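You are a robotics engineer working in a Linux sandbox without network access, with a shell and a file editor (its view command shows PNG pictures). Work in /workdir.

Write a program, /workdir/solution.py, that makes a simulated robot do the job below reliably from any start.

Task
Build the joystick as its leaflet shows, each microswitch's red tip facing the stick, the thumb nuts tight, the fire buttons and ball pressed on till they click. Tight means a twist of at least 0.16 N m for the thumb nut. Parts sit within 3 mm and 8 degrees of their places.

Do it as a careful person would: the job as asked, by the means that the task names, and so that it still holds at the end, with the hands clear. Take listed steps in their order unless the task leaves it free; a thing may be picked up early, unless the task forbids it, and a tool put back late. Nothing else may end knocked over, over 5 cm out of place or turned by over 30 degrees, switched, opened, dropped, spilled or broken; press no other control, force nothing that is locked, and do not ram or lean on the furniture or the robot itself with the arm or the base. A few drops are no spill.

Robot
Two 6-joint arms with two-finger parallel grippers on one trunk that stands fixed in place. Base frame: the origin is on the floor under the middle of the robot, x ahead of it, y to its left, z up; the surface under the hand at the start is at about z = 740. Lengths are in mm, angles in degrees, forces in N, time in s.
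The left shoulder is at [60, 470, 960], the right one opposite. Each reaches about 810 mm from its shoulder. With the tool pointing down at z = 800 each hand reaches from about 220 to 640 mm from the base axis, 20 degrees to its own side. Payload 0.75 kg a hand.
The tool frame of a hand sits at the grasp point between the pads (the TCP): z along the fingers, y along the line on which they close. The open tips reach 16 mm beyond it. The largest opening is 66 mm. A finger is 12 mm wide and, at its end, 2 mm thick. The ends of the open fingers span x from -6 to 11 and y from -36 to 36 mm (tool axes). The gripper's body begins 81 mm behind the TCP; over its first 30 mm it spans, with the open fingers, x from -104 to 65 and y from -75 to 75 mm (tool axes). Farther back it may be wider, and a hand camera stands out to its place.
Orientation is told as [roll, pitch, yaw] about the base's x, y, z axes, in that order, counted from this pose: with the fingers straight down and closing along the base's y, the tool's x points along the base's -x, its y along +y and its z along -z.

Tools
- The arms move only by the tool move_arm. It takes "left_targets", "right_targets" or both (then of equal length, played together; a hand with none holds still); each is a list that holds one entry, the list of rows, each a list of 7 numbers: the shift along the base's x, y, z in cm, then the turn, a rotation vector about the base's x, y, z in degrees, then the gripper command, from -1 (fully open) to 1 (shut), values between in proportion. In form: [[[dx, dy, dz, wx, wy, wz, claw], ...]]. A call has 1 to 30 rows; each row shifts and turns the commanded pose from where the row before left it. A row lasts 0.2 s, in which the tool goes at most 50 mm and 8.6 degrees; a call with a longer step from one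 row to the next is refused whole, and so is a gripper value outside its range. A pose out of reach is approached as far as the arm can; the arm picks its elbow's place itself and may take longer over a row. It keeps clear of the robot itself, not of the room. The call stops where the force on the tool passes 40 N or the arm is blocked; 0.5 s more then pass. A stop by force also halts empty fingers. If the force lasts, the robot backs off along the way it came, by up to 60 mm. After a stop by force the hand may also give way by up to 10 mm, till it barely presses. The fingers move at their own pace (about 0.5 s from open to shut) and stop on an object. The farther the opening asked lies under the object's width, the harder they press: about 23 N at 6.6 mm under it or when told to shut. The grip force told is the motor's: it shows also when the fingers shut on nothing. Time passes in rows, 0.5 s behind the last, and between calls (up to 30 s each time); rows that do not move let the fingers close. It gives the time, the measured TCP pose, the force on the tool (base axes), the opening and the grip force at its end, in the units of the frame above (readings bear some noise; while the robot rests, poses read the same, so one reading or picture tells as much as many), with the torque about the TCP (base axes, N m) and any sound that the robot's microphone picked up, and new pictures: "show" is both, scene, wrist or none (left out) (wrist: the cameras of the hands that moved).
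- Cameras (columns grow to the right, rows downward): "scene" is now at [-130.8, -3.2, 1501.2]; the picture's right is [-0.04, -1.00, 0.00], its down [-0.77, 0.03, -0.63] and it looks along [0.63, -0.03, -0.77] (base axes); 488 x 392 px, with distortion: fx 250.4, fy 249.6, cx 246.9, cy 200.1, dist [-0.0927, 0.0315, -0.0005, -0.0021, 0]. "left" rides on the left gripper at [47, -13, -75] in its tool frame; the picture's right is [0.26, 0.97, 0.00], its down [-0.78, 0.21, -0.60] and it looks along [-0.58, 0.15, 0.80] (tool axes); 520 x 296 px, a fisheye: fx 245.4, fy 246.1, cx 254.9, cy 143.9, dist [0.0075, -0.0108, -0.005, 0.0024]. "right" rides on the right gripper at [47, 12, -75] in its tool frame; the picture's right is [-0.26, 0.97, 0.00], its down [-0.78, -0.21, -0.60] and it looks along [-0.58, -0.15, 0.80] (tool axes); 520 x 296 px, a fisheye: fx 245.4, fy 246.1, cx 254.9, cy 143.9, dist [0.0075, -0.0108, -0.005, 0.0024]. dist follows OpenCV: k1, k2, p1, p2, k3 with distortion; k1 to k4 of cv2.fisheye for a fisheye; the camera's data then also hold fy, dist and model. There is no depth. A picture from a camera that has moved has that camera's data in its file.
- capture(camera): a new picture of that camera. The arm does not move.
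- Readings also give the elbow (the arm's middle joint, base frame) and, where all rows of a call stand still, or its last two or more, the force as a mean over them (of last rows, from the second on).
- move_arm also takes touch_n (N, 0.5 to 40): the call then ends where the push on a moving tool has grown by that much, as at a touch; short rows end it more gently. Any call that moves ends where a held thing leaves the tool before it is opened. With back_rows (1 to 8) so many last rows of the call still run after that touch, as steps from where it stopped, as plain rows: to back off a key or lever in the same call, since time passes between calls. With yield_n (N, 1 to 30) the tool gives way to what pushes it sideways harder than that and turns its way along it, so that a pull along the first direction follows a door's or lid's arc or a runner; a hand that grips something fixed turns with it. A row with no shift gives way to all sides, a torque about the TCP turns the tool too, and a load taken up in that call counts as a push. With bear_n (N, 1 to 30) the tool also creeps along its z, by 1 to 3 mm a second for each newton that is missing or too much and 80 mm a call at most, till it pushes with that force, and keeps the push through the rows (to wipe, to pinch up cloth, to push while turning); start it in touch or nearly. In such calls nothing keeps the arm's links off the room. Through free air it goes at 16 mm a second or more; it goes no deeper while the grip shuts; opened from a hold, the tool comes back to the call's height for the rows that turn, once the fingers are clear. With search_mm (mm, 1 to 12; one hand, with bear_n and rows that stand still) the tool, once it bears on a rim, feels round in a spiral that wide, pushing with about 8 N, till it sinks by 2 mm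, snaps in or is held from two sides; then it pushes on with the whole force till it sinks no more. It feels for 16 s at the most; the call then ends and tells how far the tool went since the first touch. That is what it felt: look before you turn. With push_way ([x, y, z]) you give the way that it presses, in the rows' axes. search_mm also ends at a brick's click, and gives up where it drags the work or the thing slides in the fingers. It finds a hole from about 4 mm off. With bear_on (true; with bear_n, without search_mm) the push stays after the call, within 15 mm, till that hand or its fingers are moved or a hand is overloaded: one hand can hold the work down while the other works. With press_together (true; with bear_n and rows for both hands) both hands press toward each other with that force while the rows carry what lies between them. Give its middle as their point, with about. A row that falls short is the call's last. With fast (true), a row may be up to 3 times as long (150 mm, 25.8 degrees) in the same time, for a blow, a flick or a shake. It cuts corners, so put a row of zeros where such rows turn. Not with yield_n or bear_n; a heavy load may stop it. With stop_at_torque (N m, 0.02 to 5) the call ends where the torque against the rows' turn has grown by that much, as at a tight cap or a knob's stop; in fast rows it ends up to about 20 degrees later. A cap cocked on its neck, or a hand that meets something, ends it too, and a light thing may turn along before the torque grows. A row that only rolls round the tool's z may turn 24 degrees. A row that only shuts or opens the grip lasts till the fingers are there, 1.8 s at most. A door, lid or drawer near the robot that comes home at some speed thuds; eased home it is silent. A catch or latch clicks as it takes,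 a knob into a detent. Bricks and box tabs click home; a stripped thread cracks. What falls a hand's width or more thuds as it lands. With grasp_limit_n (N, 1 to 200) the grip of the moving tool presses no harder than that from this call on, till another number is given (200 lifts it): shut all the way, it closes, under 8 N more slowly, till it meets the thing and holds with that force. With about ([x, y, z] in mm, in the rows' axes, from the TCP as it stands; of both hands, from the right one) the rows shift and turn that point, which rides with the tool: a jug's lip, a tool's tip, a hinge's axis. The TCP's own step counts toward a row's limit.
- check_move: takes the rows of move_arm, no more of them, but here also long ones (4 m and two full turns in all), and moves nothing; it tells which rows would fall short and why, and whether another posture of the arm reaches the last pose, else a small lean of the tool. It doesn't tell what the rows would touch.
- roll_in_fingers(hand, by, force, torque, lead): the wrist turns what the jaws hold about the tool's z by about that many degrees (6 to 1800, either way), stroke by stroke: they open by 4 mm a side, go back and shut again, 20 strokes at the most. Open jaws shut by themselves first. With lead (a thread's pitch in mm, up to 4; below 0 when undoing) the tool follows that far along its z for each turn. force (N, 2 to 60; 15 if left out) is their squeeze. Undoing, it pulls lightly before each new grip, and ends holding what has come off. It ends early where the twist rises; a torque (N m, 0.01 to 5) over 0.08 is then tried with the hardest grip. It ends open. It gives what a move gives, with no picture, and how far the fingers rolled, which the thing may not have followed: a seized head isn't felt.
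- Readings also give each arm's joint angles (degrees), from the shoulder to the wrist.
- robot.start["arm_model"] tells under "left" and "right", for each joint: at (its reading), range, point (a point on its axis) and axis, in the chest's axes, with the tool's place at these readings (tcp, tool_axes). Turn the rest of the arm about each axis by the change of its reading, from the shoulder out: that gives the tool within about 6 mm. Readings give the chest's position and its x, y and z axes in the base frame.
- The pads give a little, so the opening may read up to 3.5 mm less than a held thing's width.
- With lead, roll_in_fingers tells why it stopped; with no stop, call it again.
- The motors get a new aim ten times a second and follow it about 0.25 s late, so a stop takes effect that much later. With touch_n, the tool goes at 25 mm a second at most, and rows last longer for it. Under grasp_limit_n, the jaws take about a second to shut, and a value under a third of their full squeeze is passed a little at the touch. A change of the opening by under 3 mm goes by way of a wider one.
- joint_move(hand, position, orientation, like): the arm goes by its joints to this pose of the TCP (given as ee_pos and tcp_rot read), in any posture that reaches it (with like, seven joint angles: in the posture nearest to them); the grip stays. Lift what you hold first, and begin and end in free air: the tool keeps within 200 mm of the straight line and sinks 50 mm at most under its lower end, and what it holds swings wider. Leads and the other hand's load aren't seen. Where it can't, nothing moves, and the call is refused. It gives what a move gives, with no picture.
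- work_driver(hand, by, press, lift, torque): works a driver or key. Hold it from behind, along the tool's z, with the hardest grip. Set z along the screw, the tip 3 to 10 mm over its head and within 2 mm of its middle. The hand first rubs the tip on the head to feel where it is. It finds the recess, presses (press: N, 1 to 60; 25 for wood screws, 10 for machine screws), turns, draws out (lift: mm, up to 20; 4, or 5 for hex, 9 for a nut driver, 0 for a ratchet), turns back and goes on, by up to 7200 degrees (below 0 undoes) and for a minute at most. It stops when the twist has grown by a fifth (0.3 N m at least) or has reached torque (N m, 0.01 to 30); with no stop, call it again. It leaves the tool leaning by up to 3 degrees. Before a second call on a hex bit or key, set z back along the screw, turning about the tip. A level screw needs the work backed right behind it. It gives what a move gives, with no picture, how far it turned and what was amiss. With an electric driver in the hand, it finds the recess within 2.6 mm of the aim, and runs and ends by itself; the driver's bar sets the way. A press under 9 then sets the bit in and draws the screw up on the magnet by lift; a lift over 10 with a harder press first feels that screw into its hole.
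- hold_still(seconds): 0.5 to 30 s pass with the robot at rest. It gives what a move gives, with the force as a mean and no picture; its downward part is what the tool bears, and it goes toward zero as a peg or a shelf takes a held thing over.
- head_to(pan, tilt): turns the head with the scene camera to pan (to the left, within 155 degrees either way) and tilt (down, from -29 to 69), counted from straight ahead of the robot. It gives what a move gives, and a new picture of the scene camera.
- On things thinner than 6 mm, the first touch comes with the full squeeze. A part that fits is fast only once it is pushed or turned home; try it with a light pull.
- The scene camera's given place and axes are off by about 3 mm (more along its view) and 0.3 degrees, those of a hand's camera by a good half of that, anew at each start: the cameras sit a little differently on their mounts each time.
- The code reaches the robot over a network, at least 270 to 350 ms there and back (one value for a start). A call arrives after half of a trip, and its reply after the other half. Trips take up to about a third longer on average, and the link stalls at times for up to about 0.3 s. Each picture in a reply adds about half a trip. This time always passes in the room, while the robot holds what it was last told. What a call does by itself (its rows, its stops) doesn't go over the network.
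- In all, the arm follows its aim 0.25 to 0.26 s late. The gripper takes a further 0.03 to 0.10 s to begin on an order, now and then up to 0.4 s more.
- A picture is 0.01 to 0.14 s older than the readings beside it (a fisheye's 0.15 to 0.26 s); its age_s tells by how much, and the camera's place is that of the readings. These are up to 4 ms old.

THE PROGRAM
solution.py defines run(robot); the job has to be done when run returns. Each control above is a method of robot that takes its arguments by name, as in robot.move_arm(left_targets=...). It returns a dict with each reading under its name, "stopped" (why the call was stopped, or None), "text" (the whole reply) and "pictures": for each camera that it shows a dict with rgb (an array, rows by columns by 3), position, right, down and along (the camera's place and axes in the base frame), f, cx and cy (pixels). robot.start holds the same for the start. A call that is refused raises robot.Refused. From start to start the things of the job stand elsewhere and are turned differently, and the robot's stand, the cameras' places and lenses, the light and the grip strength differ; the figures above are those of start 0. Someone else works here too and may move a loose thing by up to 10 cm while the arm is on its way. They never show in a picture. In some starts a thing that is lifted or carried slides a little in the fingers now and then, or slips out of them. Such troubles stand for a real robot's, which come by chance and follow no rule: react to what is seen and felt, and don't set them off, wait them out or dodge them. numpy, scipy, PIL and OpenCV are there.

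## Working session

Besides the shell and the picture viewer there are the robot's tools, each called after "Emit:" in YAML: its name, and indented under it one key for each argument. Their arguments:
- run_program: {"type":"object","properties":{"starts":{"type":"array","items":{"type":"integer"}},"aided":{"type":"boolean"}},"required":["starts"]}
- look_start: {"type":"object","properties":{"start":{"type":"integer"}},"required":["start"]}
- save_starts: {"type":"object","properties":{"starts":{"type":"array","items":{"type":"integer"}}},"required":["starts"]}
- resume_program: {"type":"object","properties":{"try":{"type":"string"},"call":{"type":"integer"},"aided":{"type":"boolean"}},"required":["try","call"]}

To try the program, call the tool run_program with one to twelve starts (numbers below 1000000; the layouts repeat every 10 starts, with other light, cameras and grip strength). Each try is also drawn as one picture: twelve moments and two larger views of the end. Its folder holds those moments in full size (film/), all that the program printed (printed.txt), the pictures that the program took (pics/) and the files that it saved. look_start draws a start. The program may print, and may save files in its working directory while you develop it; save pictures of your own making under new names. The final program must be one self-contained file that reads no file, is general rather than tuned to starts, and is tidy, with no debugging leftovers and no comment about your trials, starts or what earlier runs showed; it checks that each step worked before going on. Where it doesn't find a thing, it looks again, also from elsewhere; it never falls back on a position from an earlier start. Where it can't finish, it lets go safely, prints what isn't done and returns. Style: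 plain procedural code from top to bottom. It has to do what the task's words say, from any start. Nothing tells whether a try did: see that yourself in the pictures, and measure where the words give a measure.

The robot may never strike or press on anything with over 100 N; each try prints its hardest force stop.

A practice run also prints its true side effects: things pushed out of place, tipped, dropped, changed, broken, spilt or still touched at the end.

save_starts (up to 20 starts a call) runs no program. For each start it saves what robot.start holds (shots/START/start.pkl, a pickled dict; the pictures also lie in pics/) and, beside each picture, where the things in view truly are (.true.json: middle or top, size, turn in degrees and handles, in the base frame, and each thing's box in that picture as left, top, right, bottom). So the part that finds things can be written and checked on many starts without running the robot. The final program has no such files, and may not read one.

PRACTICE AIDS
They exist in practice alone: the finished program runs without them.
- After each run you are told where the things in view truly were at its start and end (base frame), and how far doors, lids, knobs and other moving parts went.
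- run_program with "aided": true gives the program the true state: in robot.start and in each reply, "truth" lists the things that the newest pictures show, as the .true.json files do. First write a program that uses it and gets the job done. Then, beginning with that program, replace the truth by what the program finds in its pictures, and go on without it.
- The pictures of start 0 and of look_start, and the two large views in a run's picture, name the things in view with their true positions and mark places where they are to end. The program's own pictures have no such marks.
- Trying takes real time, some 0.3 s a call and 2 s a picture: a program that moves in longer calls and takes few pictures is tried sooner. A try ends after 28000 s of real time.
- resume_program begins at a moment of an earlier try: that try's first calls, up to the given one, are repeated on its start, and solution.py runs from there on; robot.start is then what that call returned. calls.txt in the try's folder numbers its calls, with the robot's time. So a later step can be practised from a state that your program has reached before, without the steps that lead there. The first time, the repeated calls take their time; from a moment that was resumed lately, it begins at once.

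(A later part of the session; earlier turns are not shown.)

View /workdir/tmp/a.png

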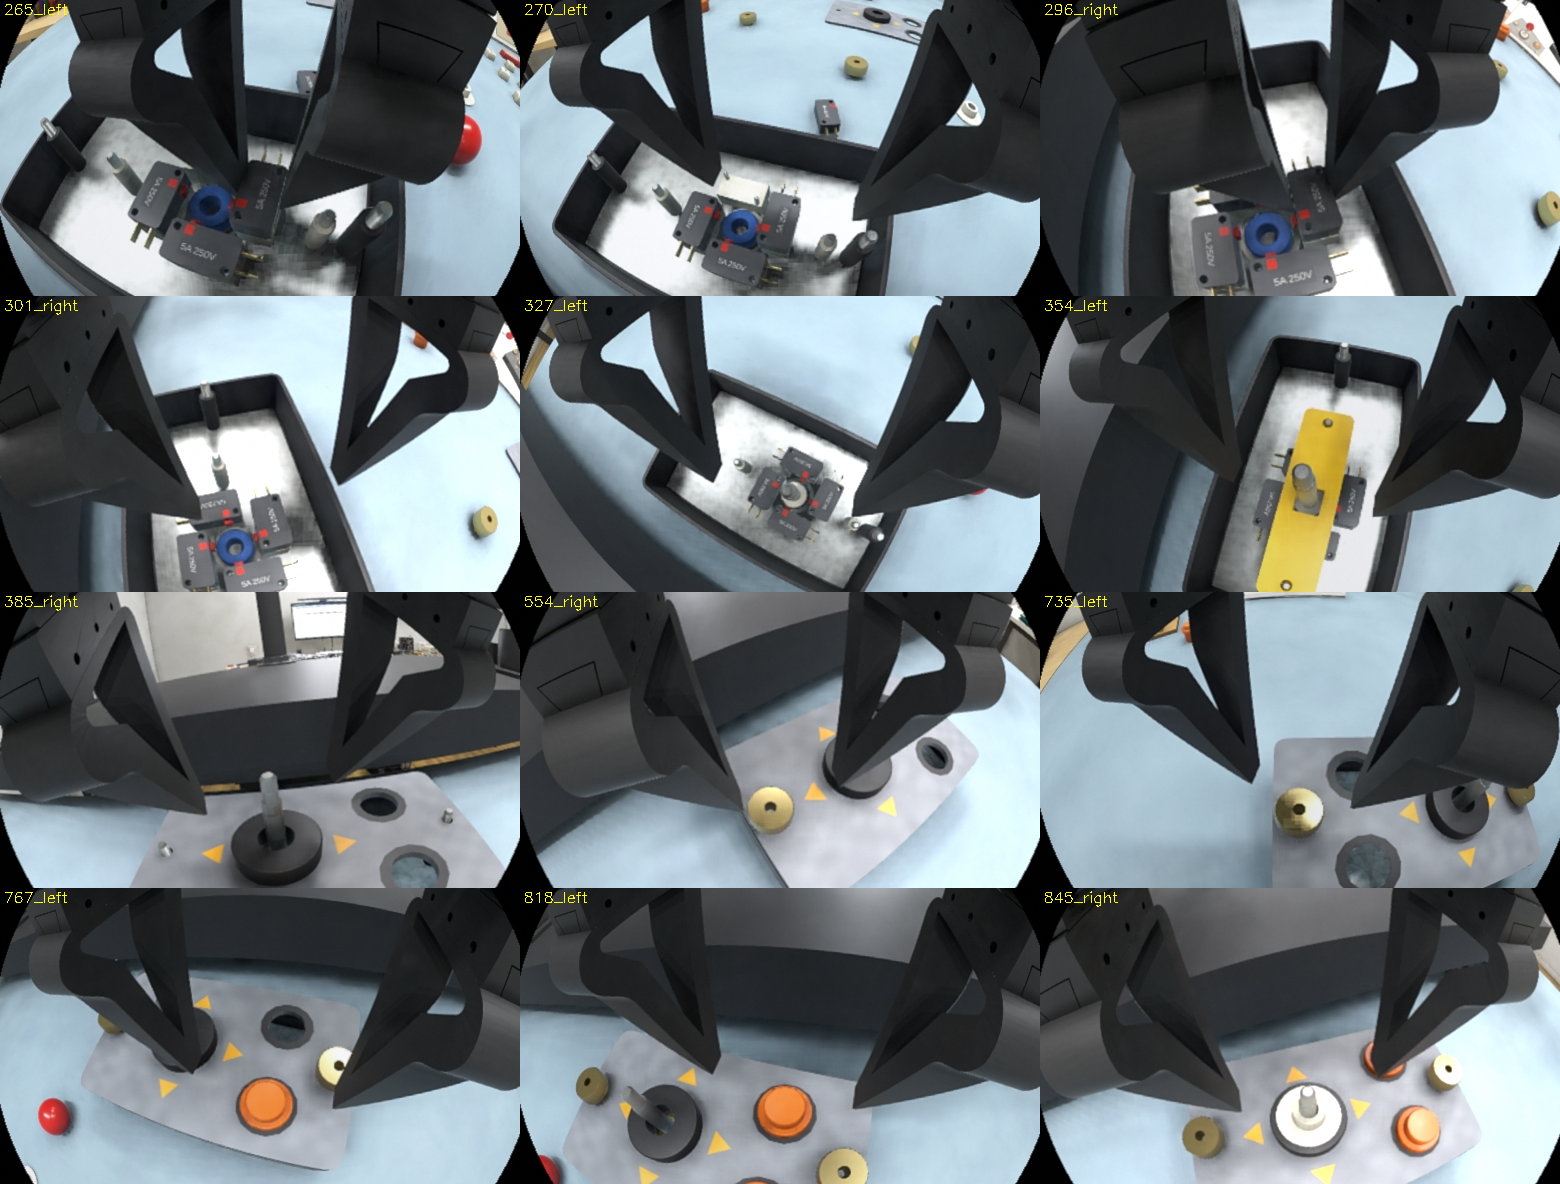

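```bash
cd /workdir; python3 - <<'E'
import cv2,numpy as np,glob,os
A=[];B=[]
for r in sorted(glob.glob('runs/051_start*')):
    fs=sorted(glob.glob(r+'/pics/*.png'),key=lambda f:int(os.path.basename(f).split('_')[0]))
    # split into segments by scene pictures
    segs=[[]]
    for f in fs:
        if 'scene' in f: segs.append([])
        else: segs[-1].append(f)
    segs=[s for s in segs if s]
    def yellow(f):
        h=cv2.cvtColor(cv2.imread(f),cv2.COLOR_BGR2HSV)
        return int(((h[...,0]>18)&(h[...,0]<36)&(h[...,1]>110)&(h[...,2]>130)).sum())
    ys=[yellow(s[-1]) for s in segs]
    k=max(i for i,y in enumerate(ys) if y>3500)
    print(r,k,[os.path.basename(segs[i][-1]) for i in (k-1,k)],ys[k])
    for L,f in((A,segs[k-1][-1]),(B,segs[k][-1])):
        im=cv2.imread(f)[::-1,::-1].copy()
        cv2.putText(im,r[-3:]+' '+os.path.basename(f),(3,14),0,0.5,(0,255,255),1); L.append(im)
for n,L in(('a',A),('b',B)):
    cv2.imwrite(f'tmp/{n}.png',np.vstack([np.hstack(L[i:i+3]) for i in range(0,12,3)]))
E
```

```text
runs/051_start100 13 ['327_left.png', '354_left.png'] 9088
runs/051_start101 16 ['376_left.png', '406_left.png'] 5259
runs/051_start102 16 ['341_left.png', '367_left.png'] 6445
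runs/051_start103 14 ['318_left.png', '343_left.png'] 7369
runs/051_start104 16 ['364_left.png', '390_left.png'] 6129
runs/051_start105 14 ['347_left.png', '374_left.png'] 7655
runs/051_start106 17 ['327_left.png', '369_left.png'] 8762
runs/051_start107 16 ['347_left.png', '374_left.png'] 9297
runs/051_start108 14 ['335_left.png', '365_left.png'] 7178
runs/051_start109 16 ['339_left.png', '365_left.png'] 7557
runs/051_start111 18 ['365_left.png', '391_left.png'] 5789
runs/051_start117 13 ['286_left.png', '313_left.png'] 8677
```

View /workdir/tmp/a.png

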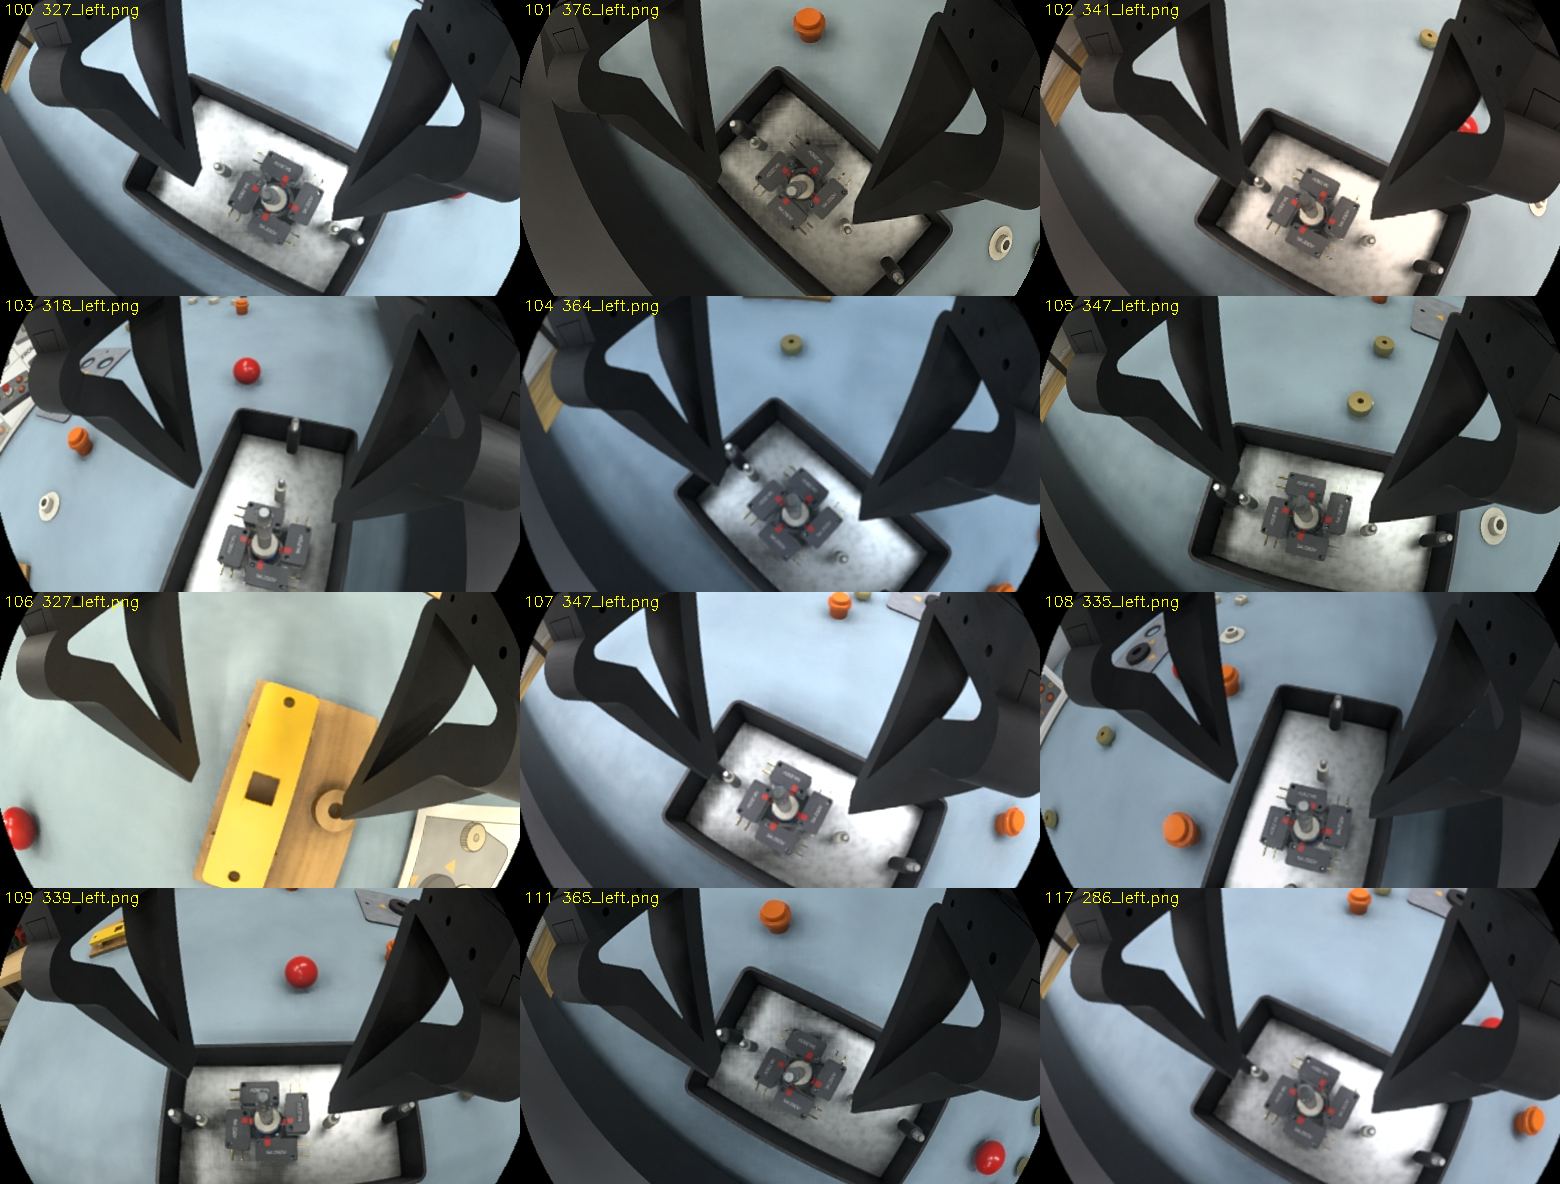

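View /workdir/tmp/b.png

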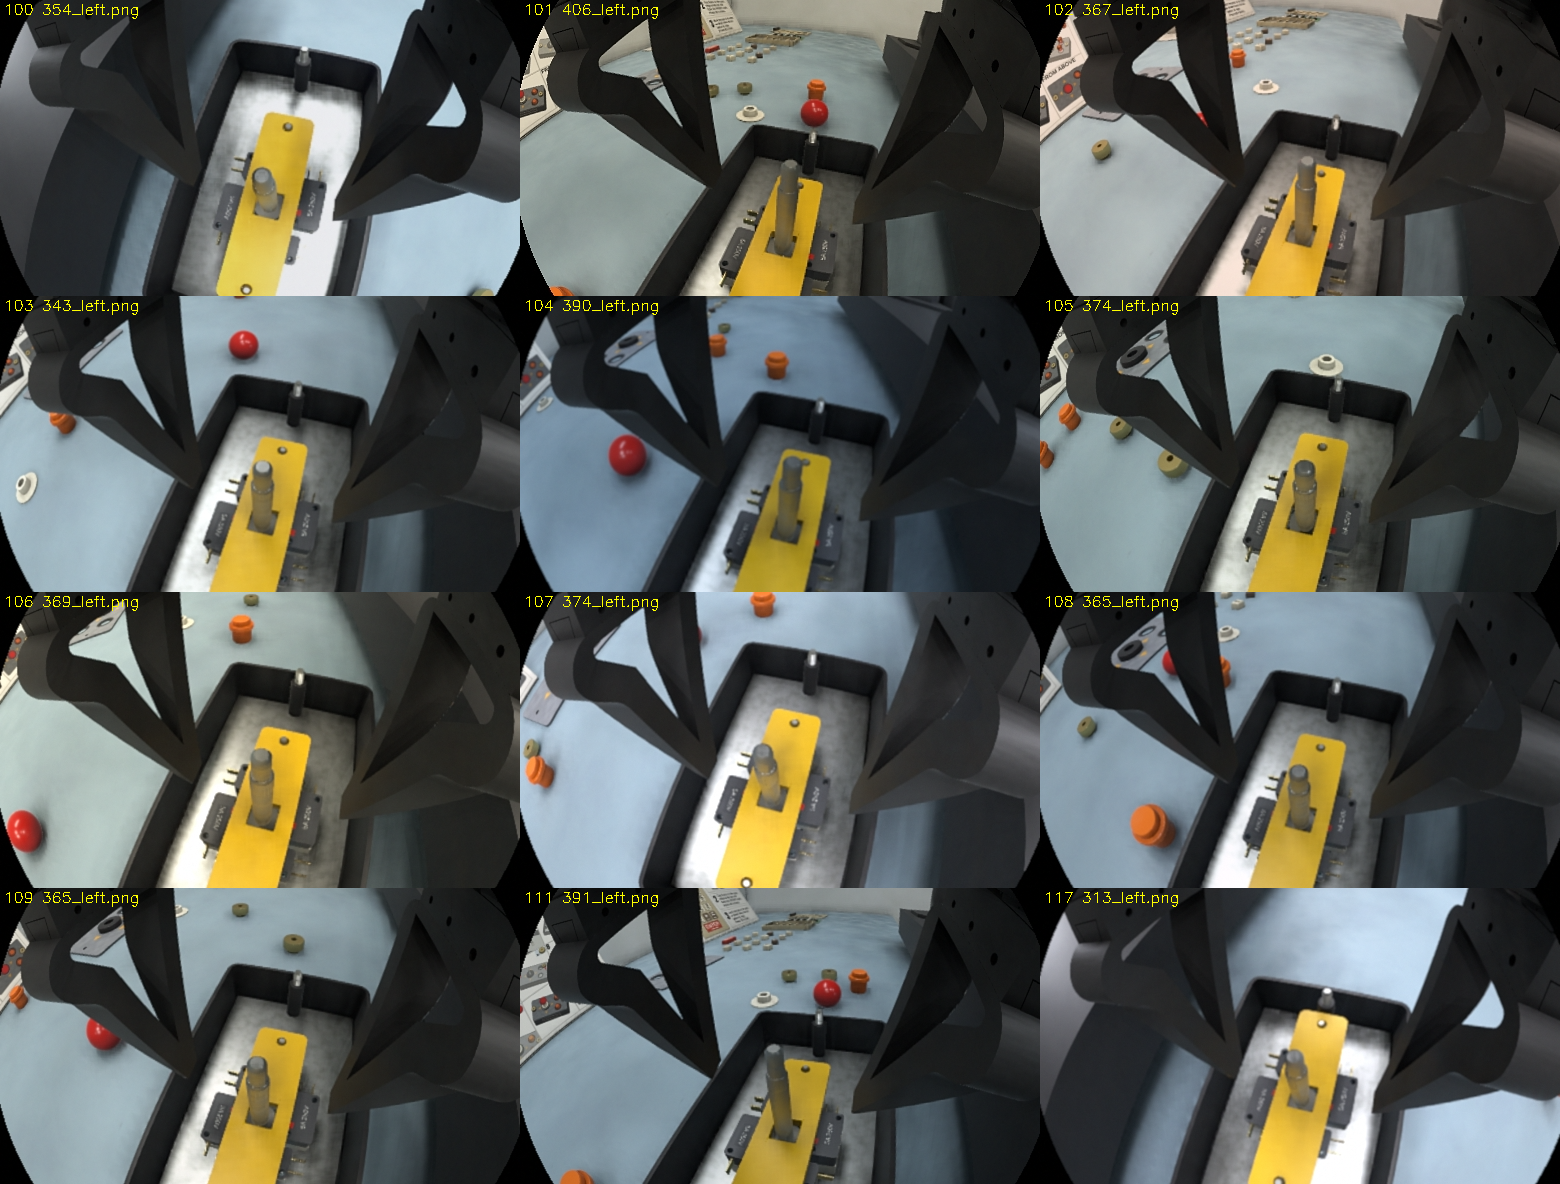

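```bash
cd /workdir; python3 - <<'E'
import cv2,numpy as np,glob,os
L=[]
for r in sorted(glob.glob('runs/051_start*')):
    fs=sorted([f for f in glob.glob(r+'/pics/*.png') if 'scene' not in f],key=lambda f:int(os.path.basename(f).split('_')[0]))
    im=cv2.imread(fs[-1])[::-1,::-1].copy()
    cv2.putText(im,r[-3:]+' '+os.path.basename(fs[-1]),(3,14),0,0.5,(0,255,255),1); L.append(im)
fs=sorted([f for f in glob.glob('runs/051_start106/pics/*.png') if 'scene' not in f and int(os.path.basename(f).split('_')[0])<327],key=lambda f:int(os.path.basename(f).split('_')[0]))
for f in fs[-4:-1]:
    im=cv2.imread(f)[::-1,::-1].copy()
    cv2.putText(im,'106 '+os.path.basename(f),(3,14),0,0.5,(0,255,255),1); L.append(im)
cv2.imwrite('tmp/a.png',np.vstack([np.hstack(L[i:i+3]) for i in range(0,15,3)]))
E
for r in runs/051_start*; do cmp -s $r/solution.py solution.py || echo differs $r; done
```

```text
(no output)
```

View /workdir/tmp/a.png

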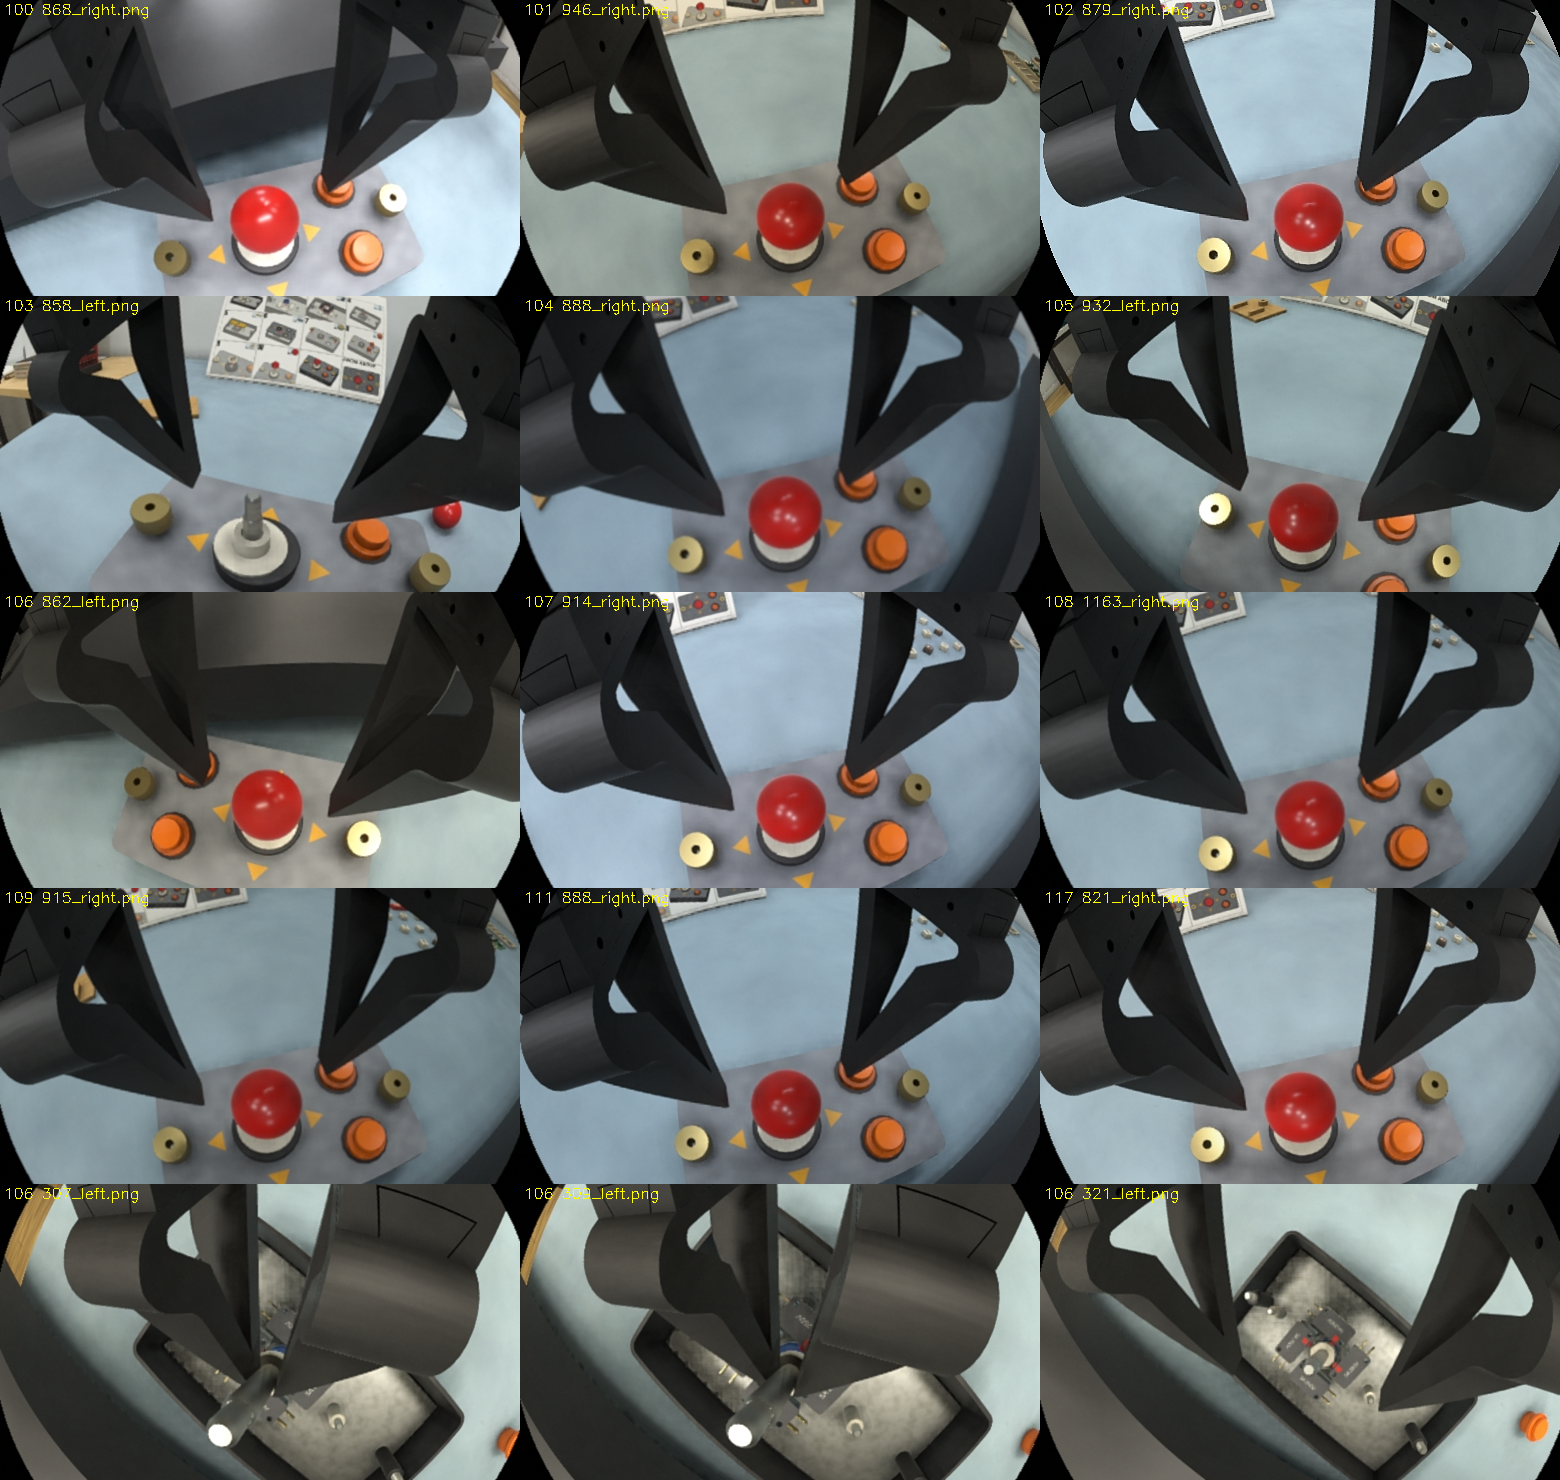

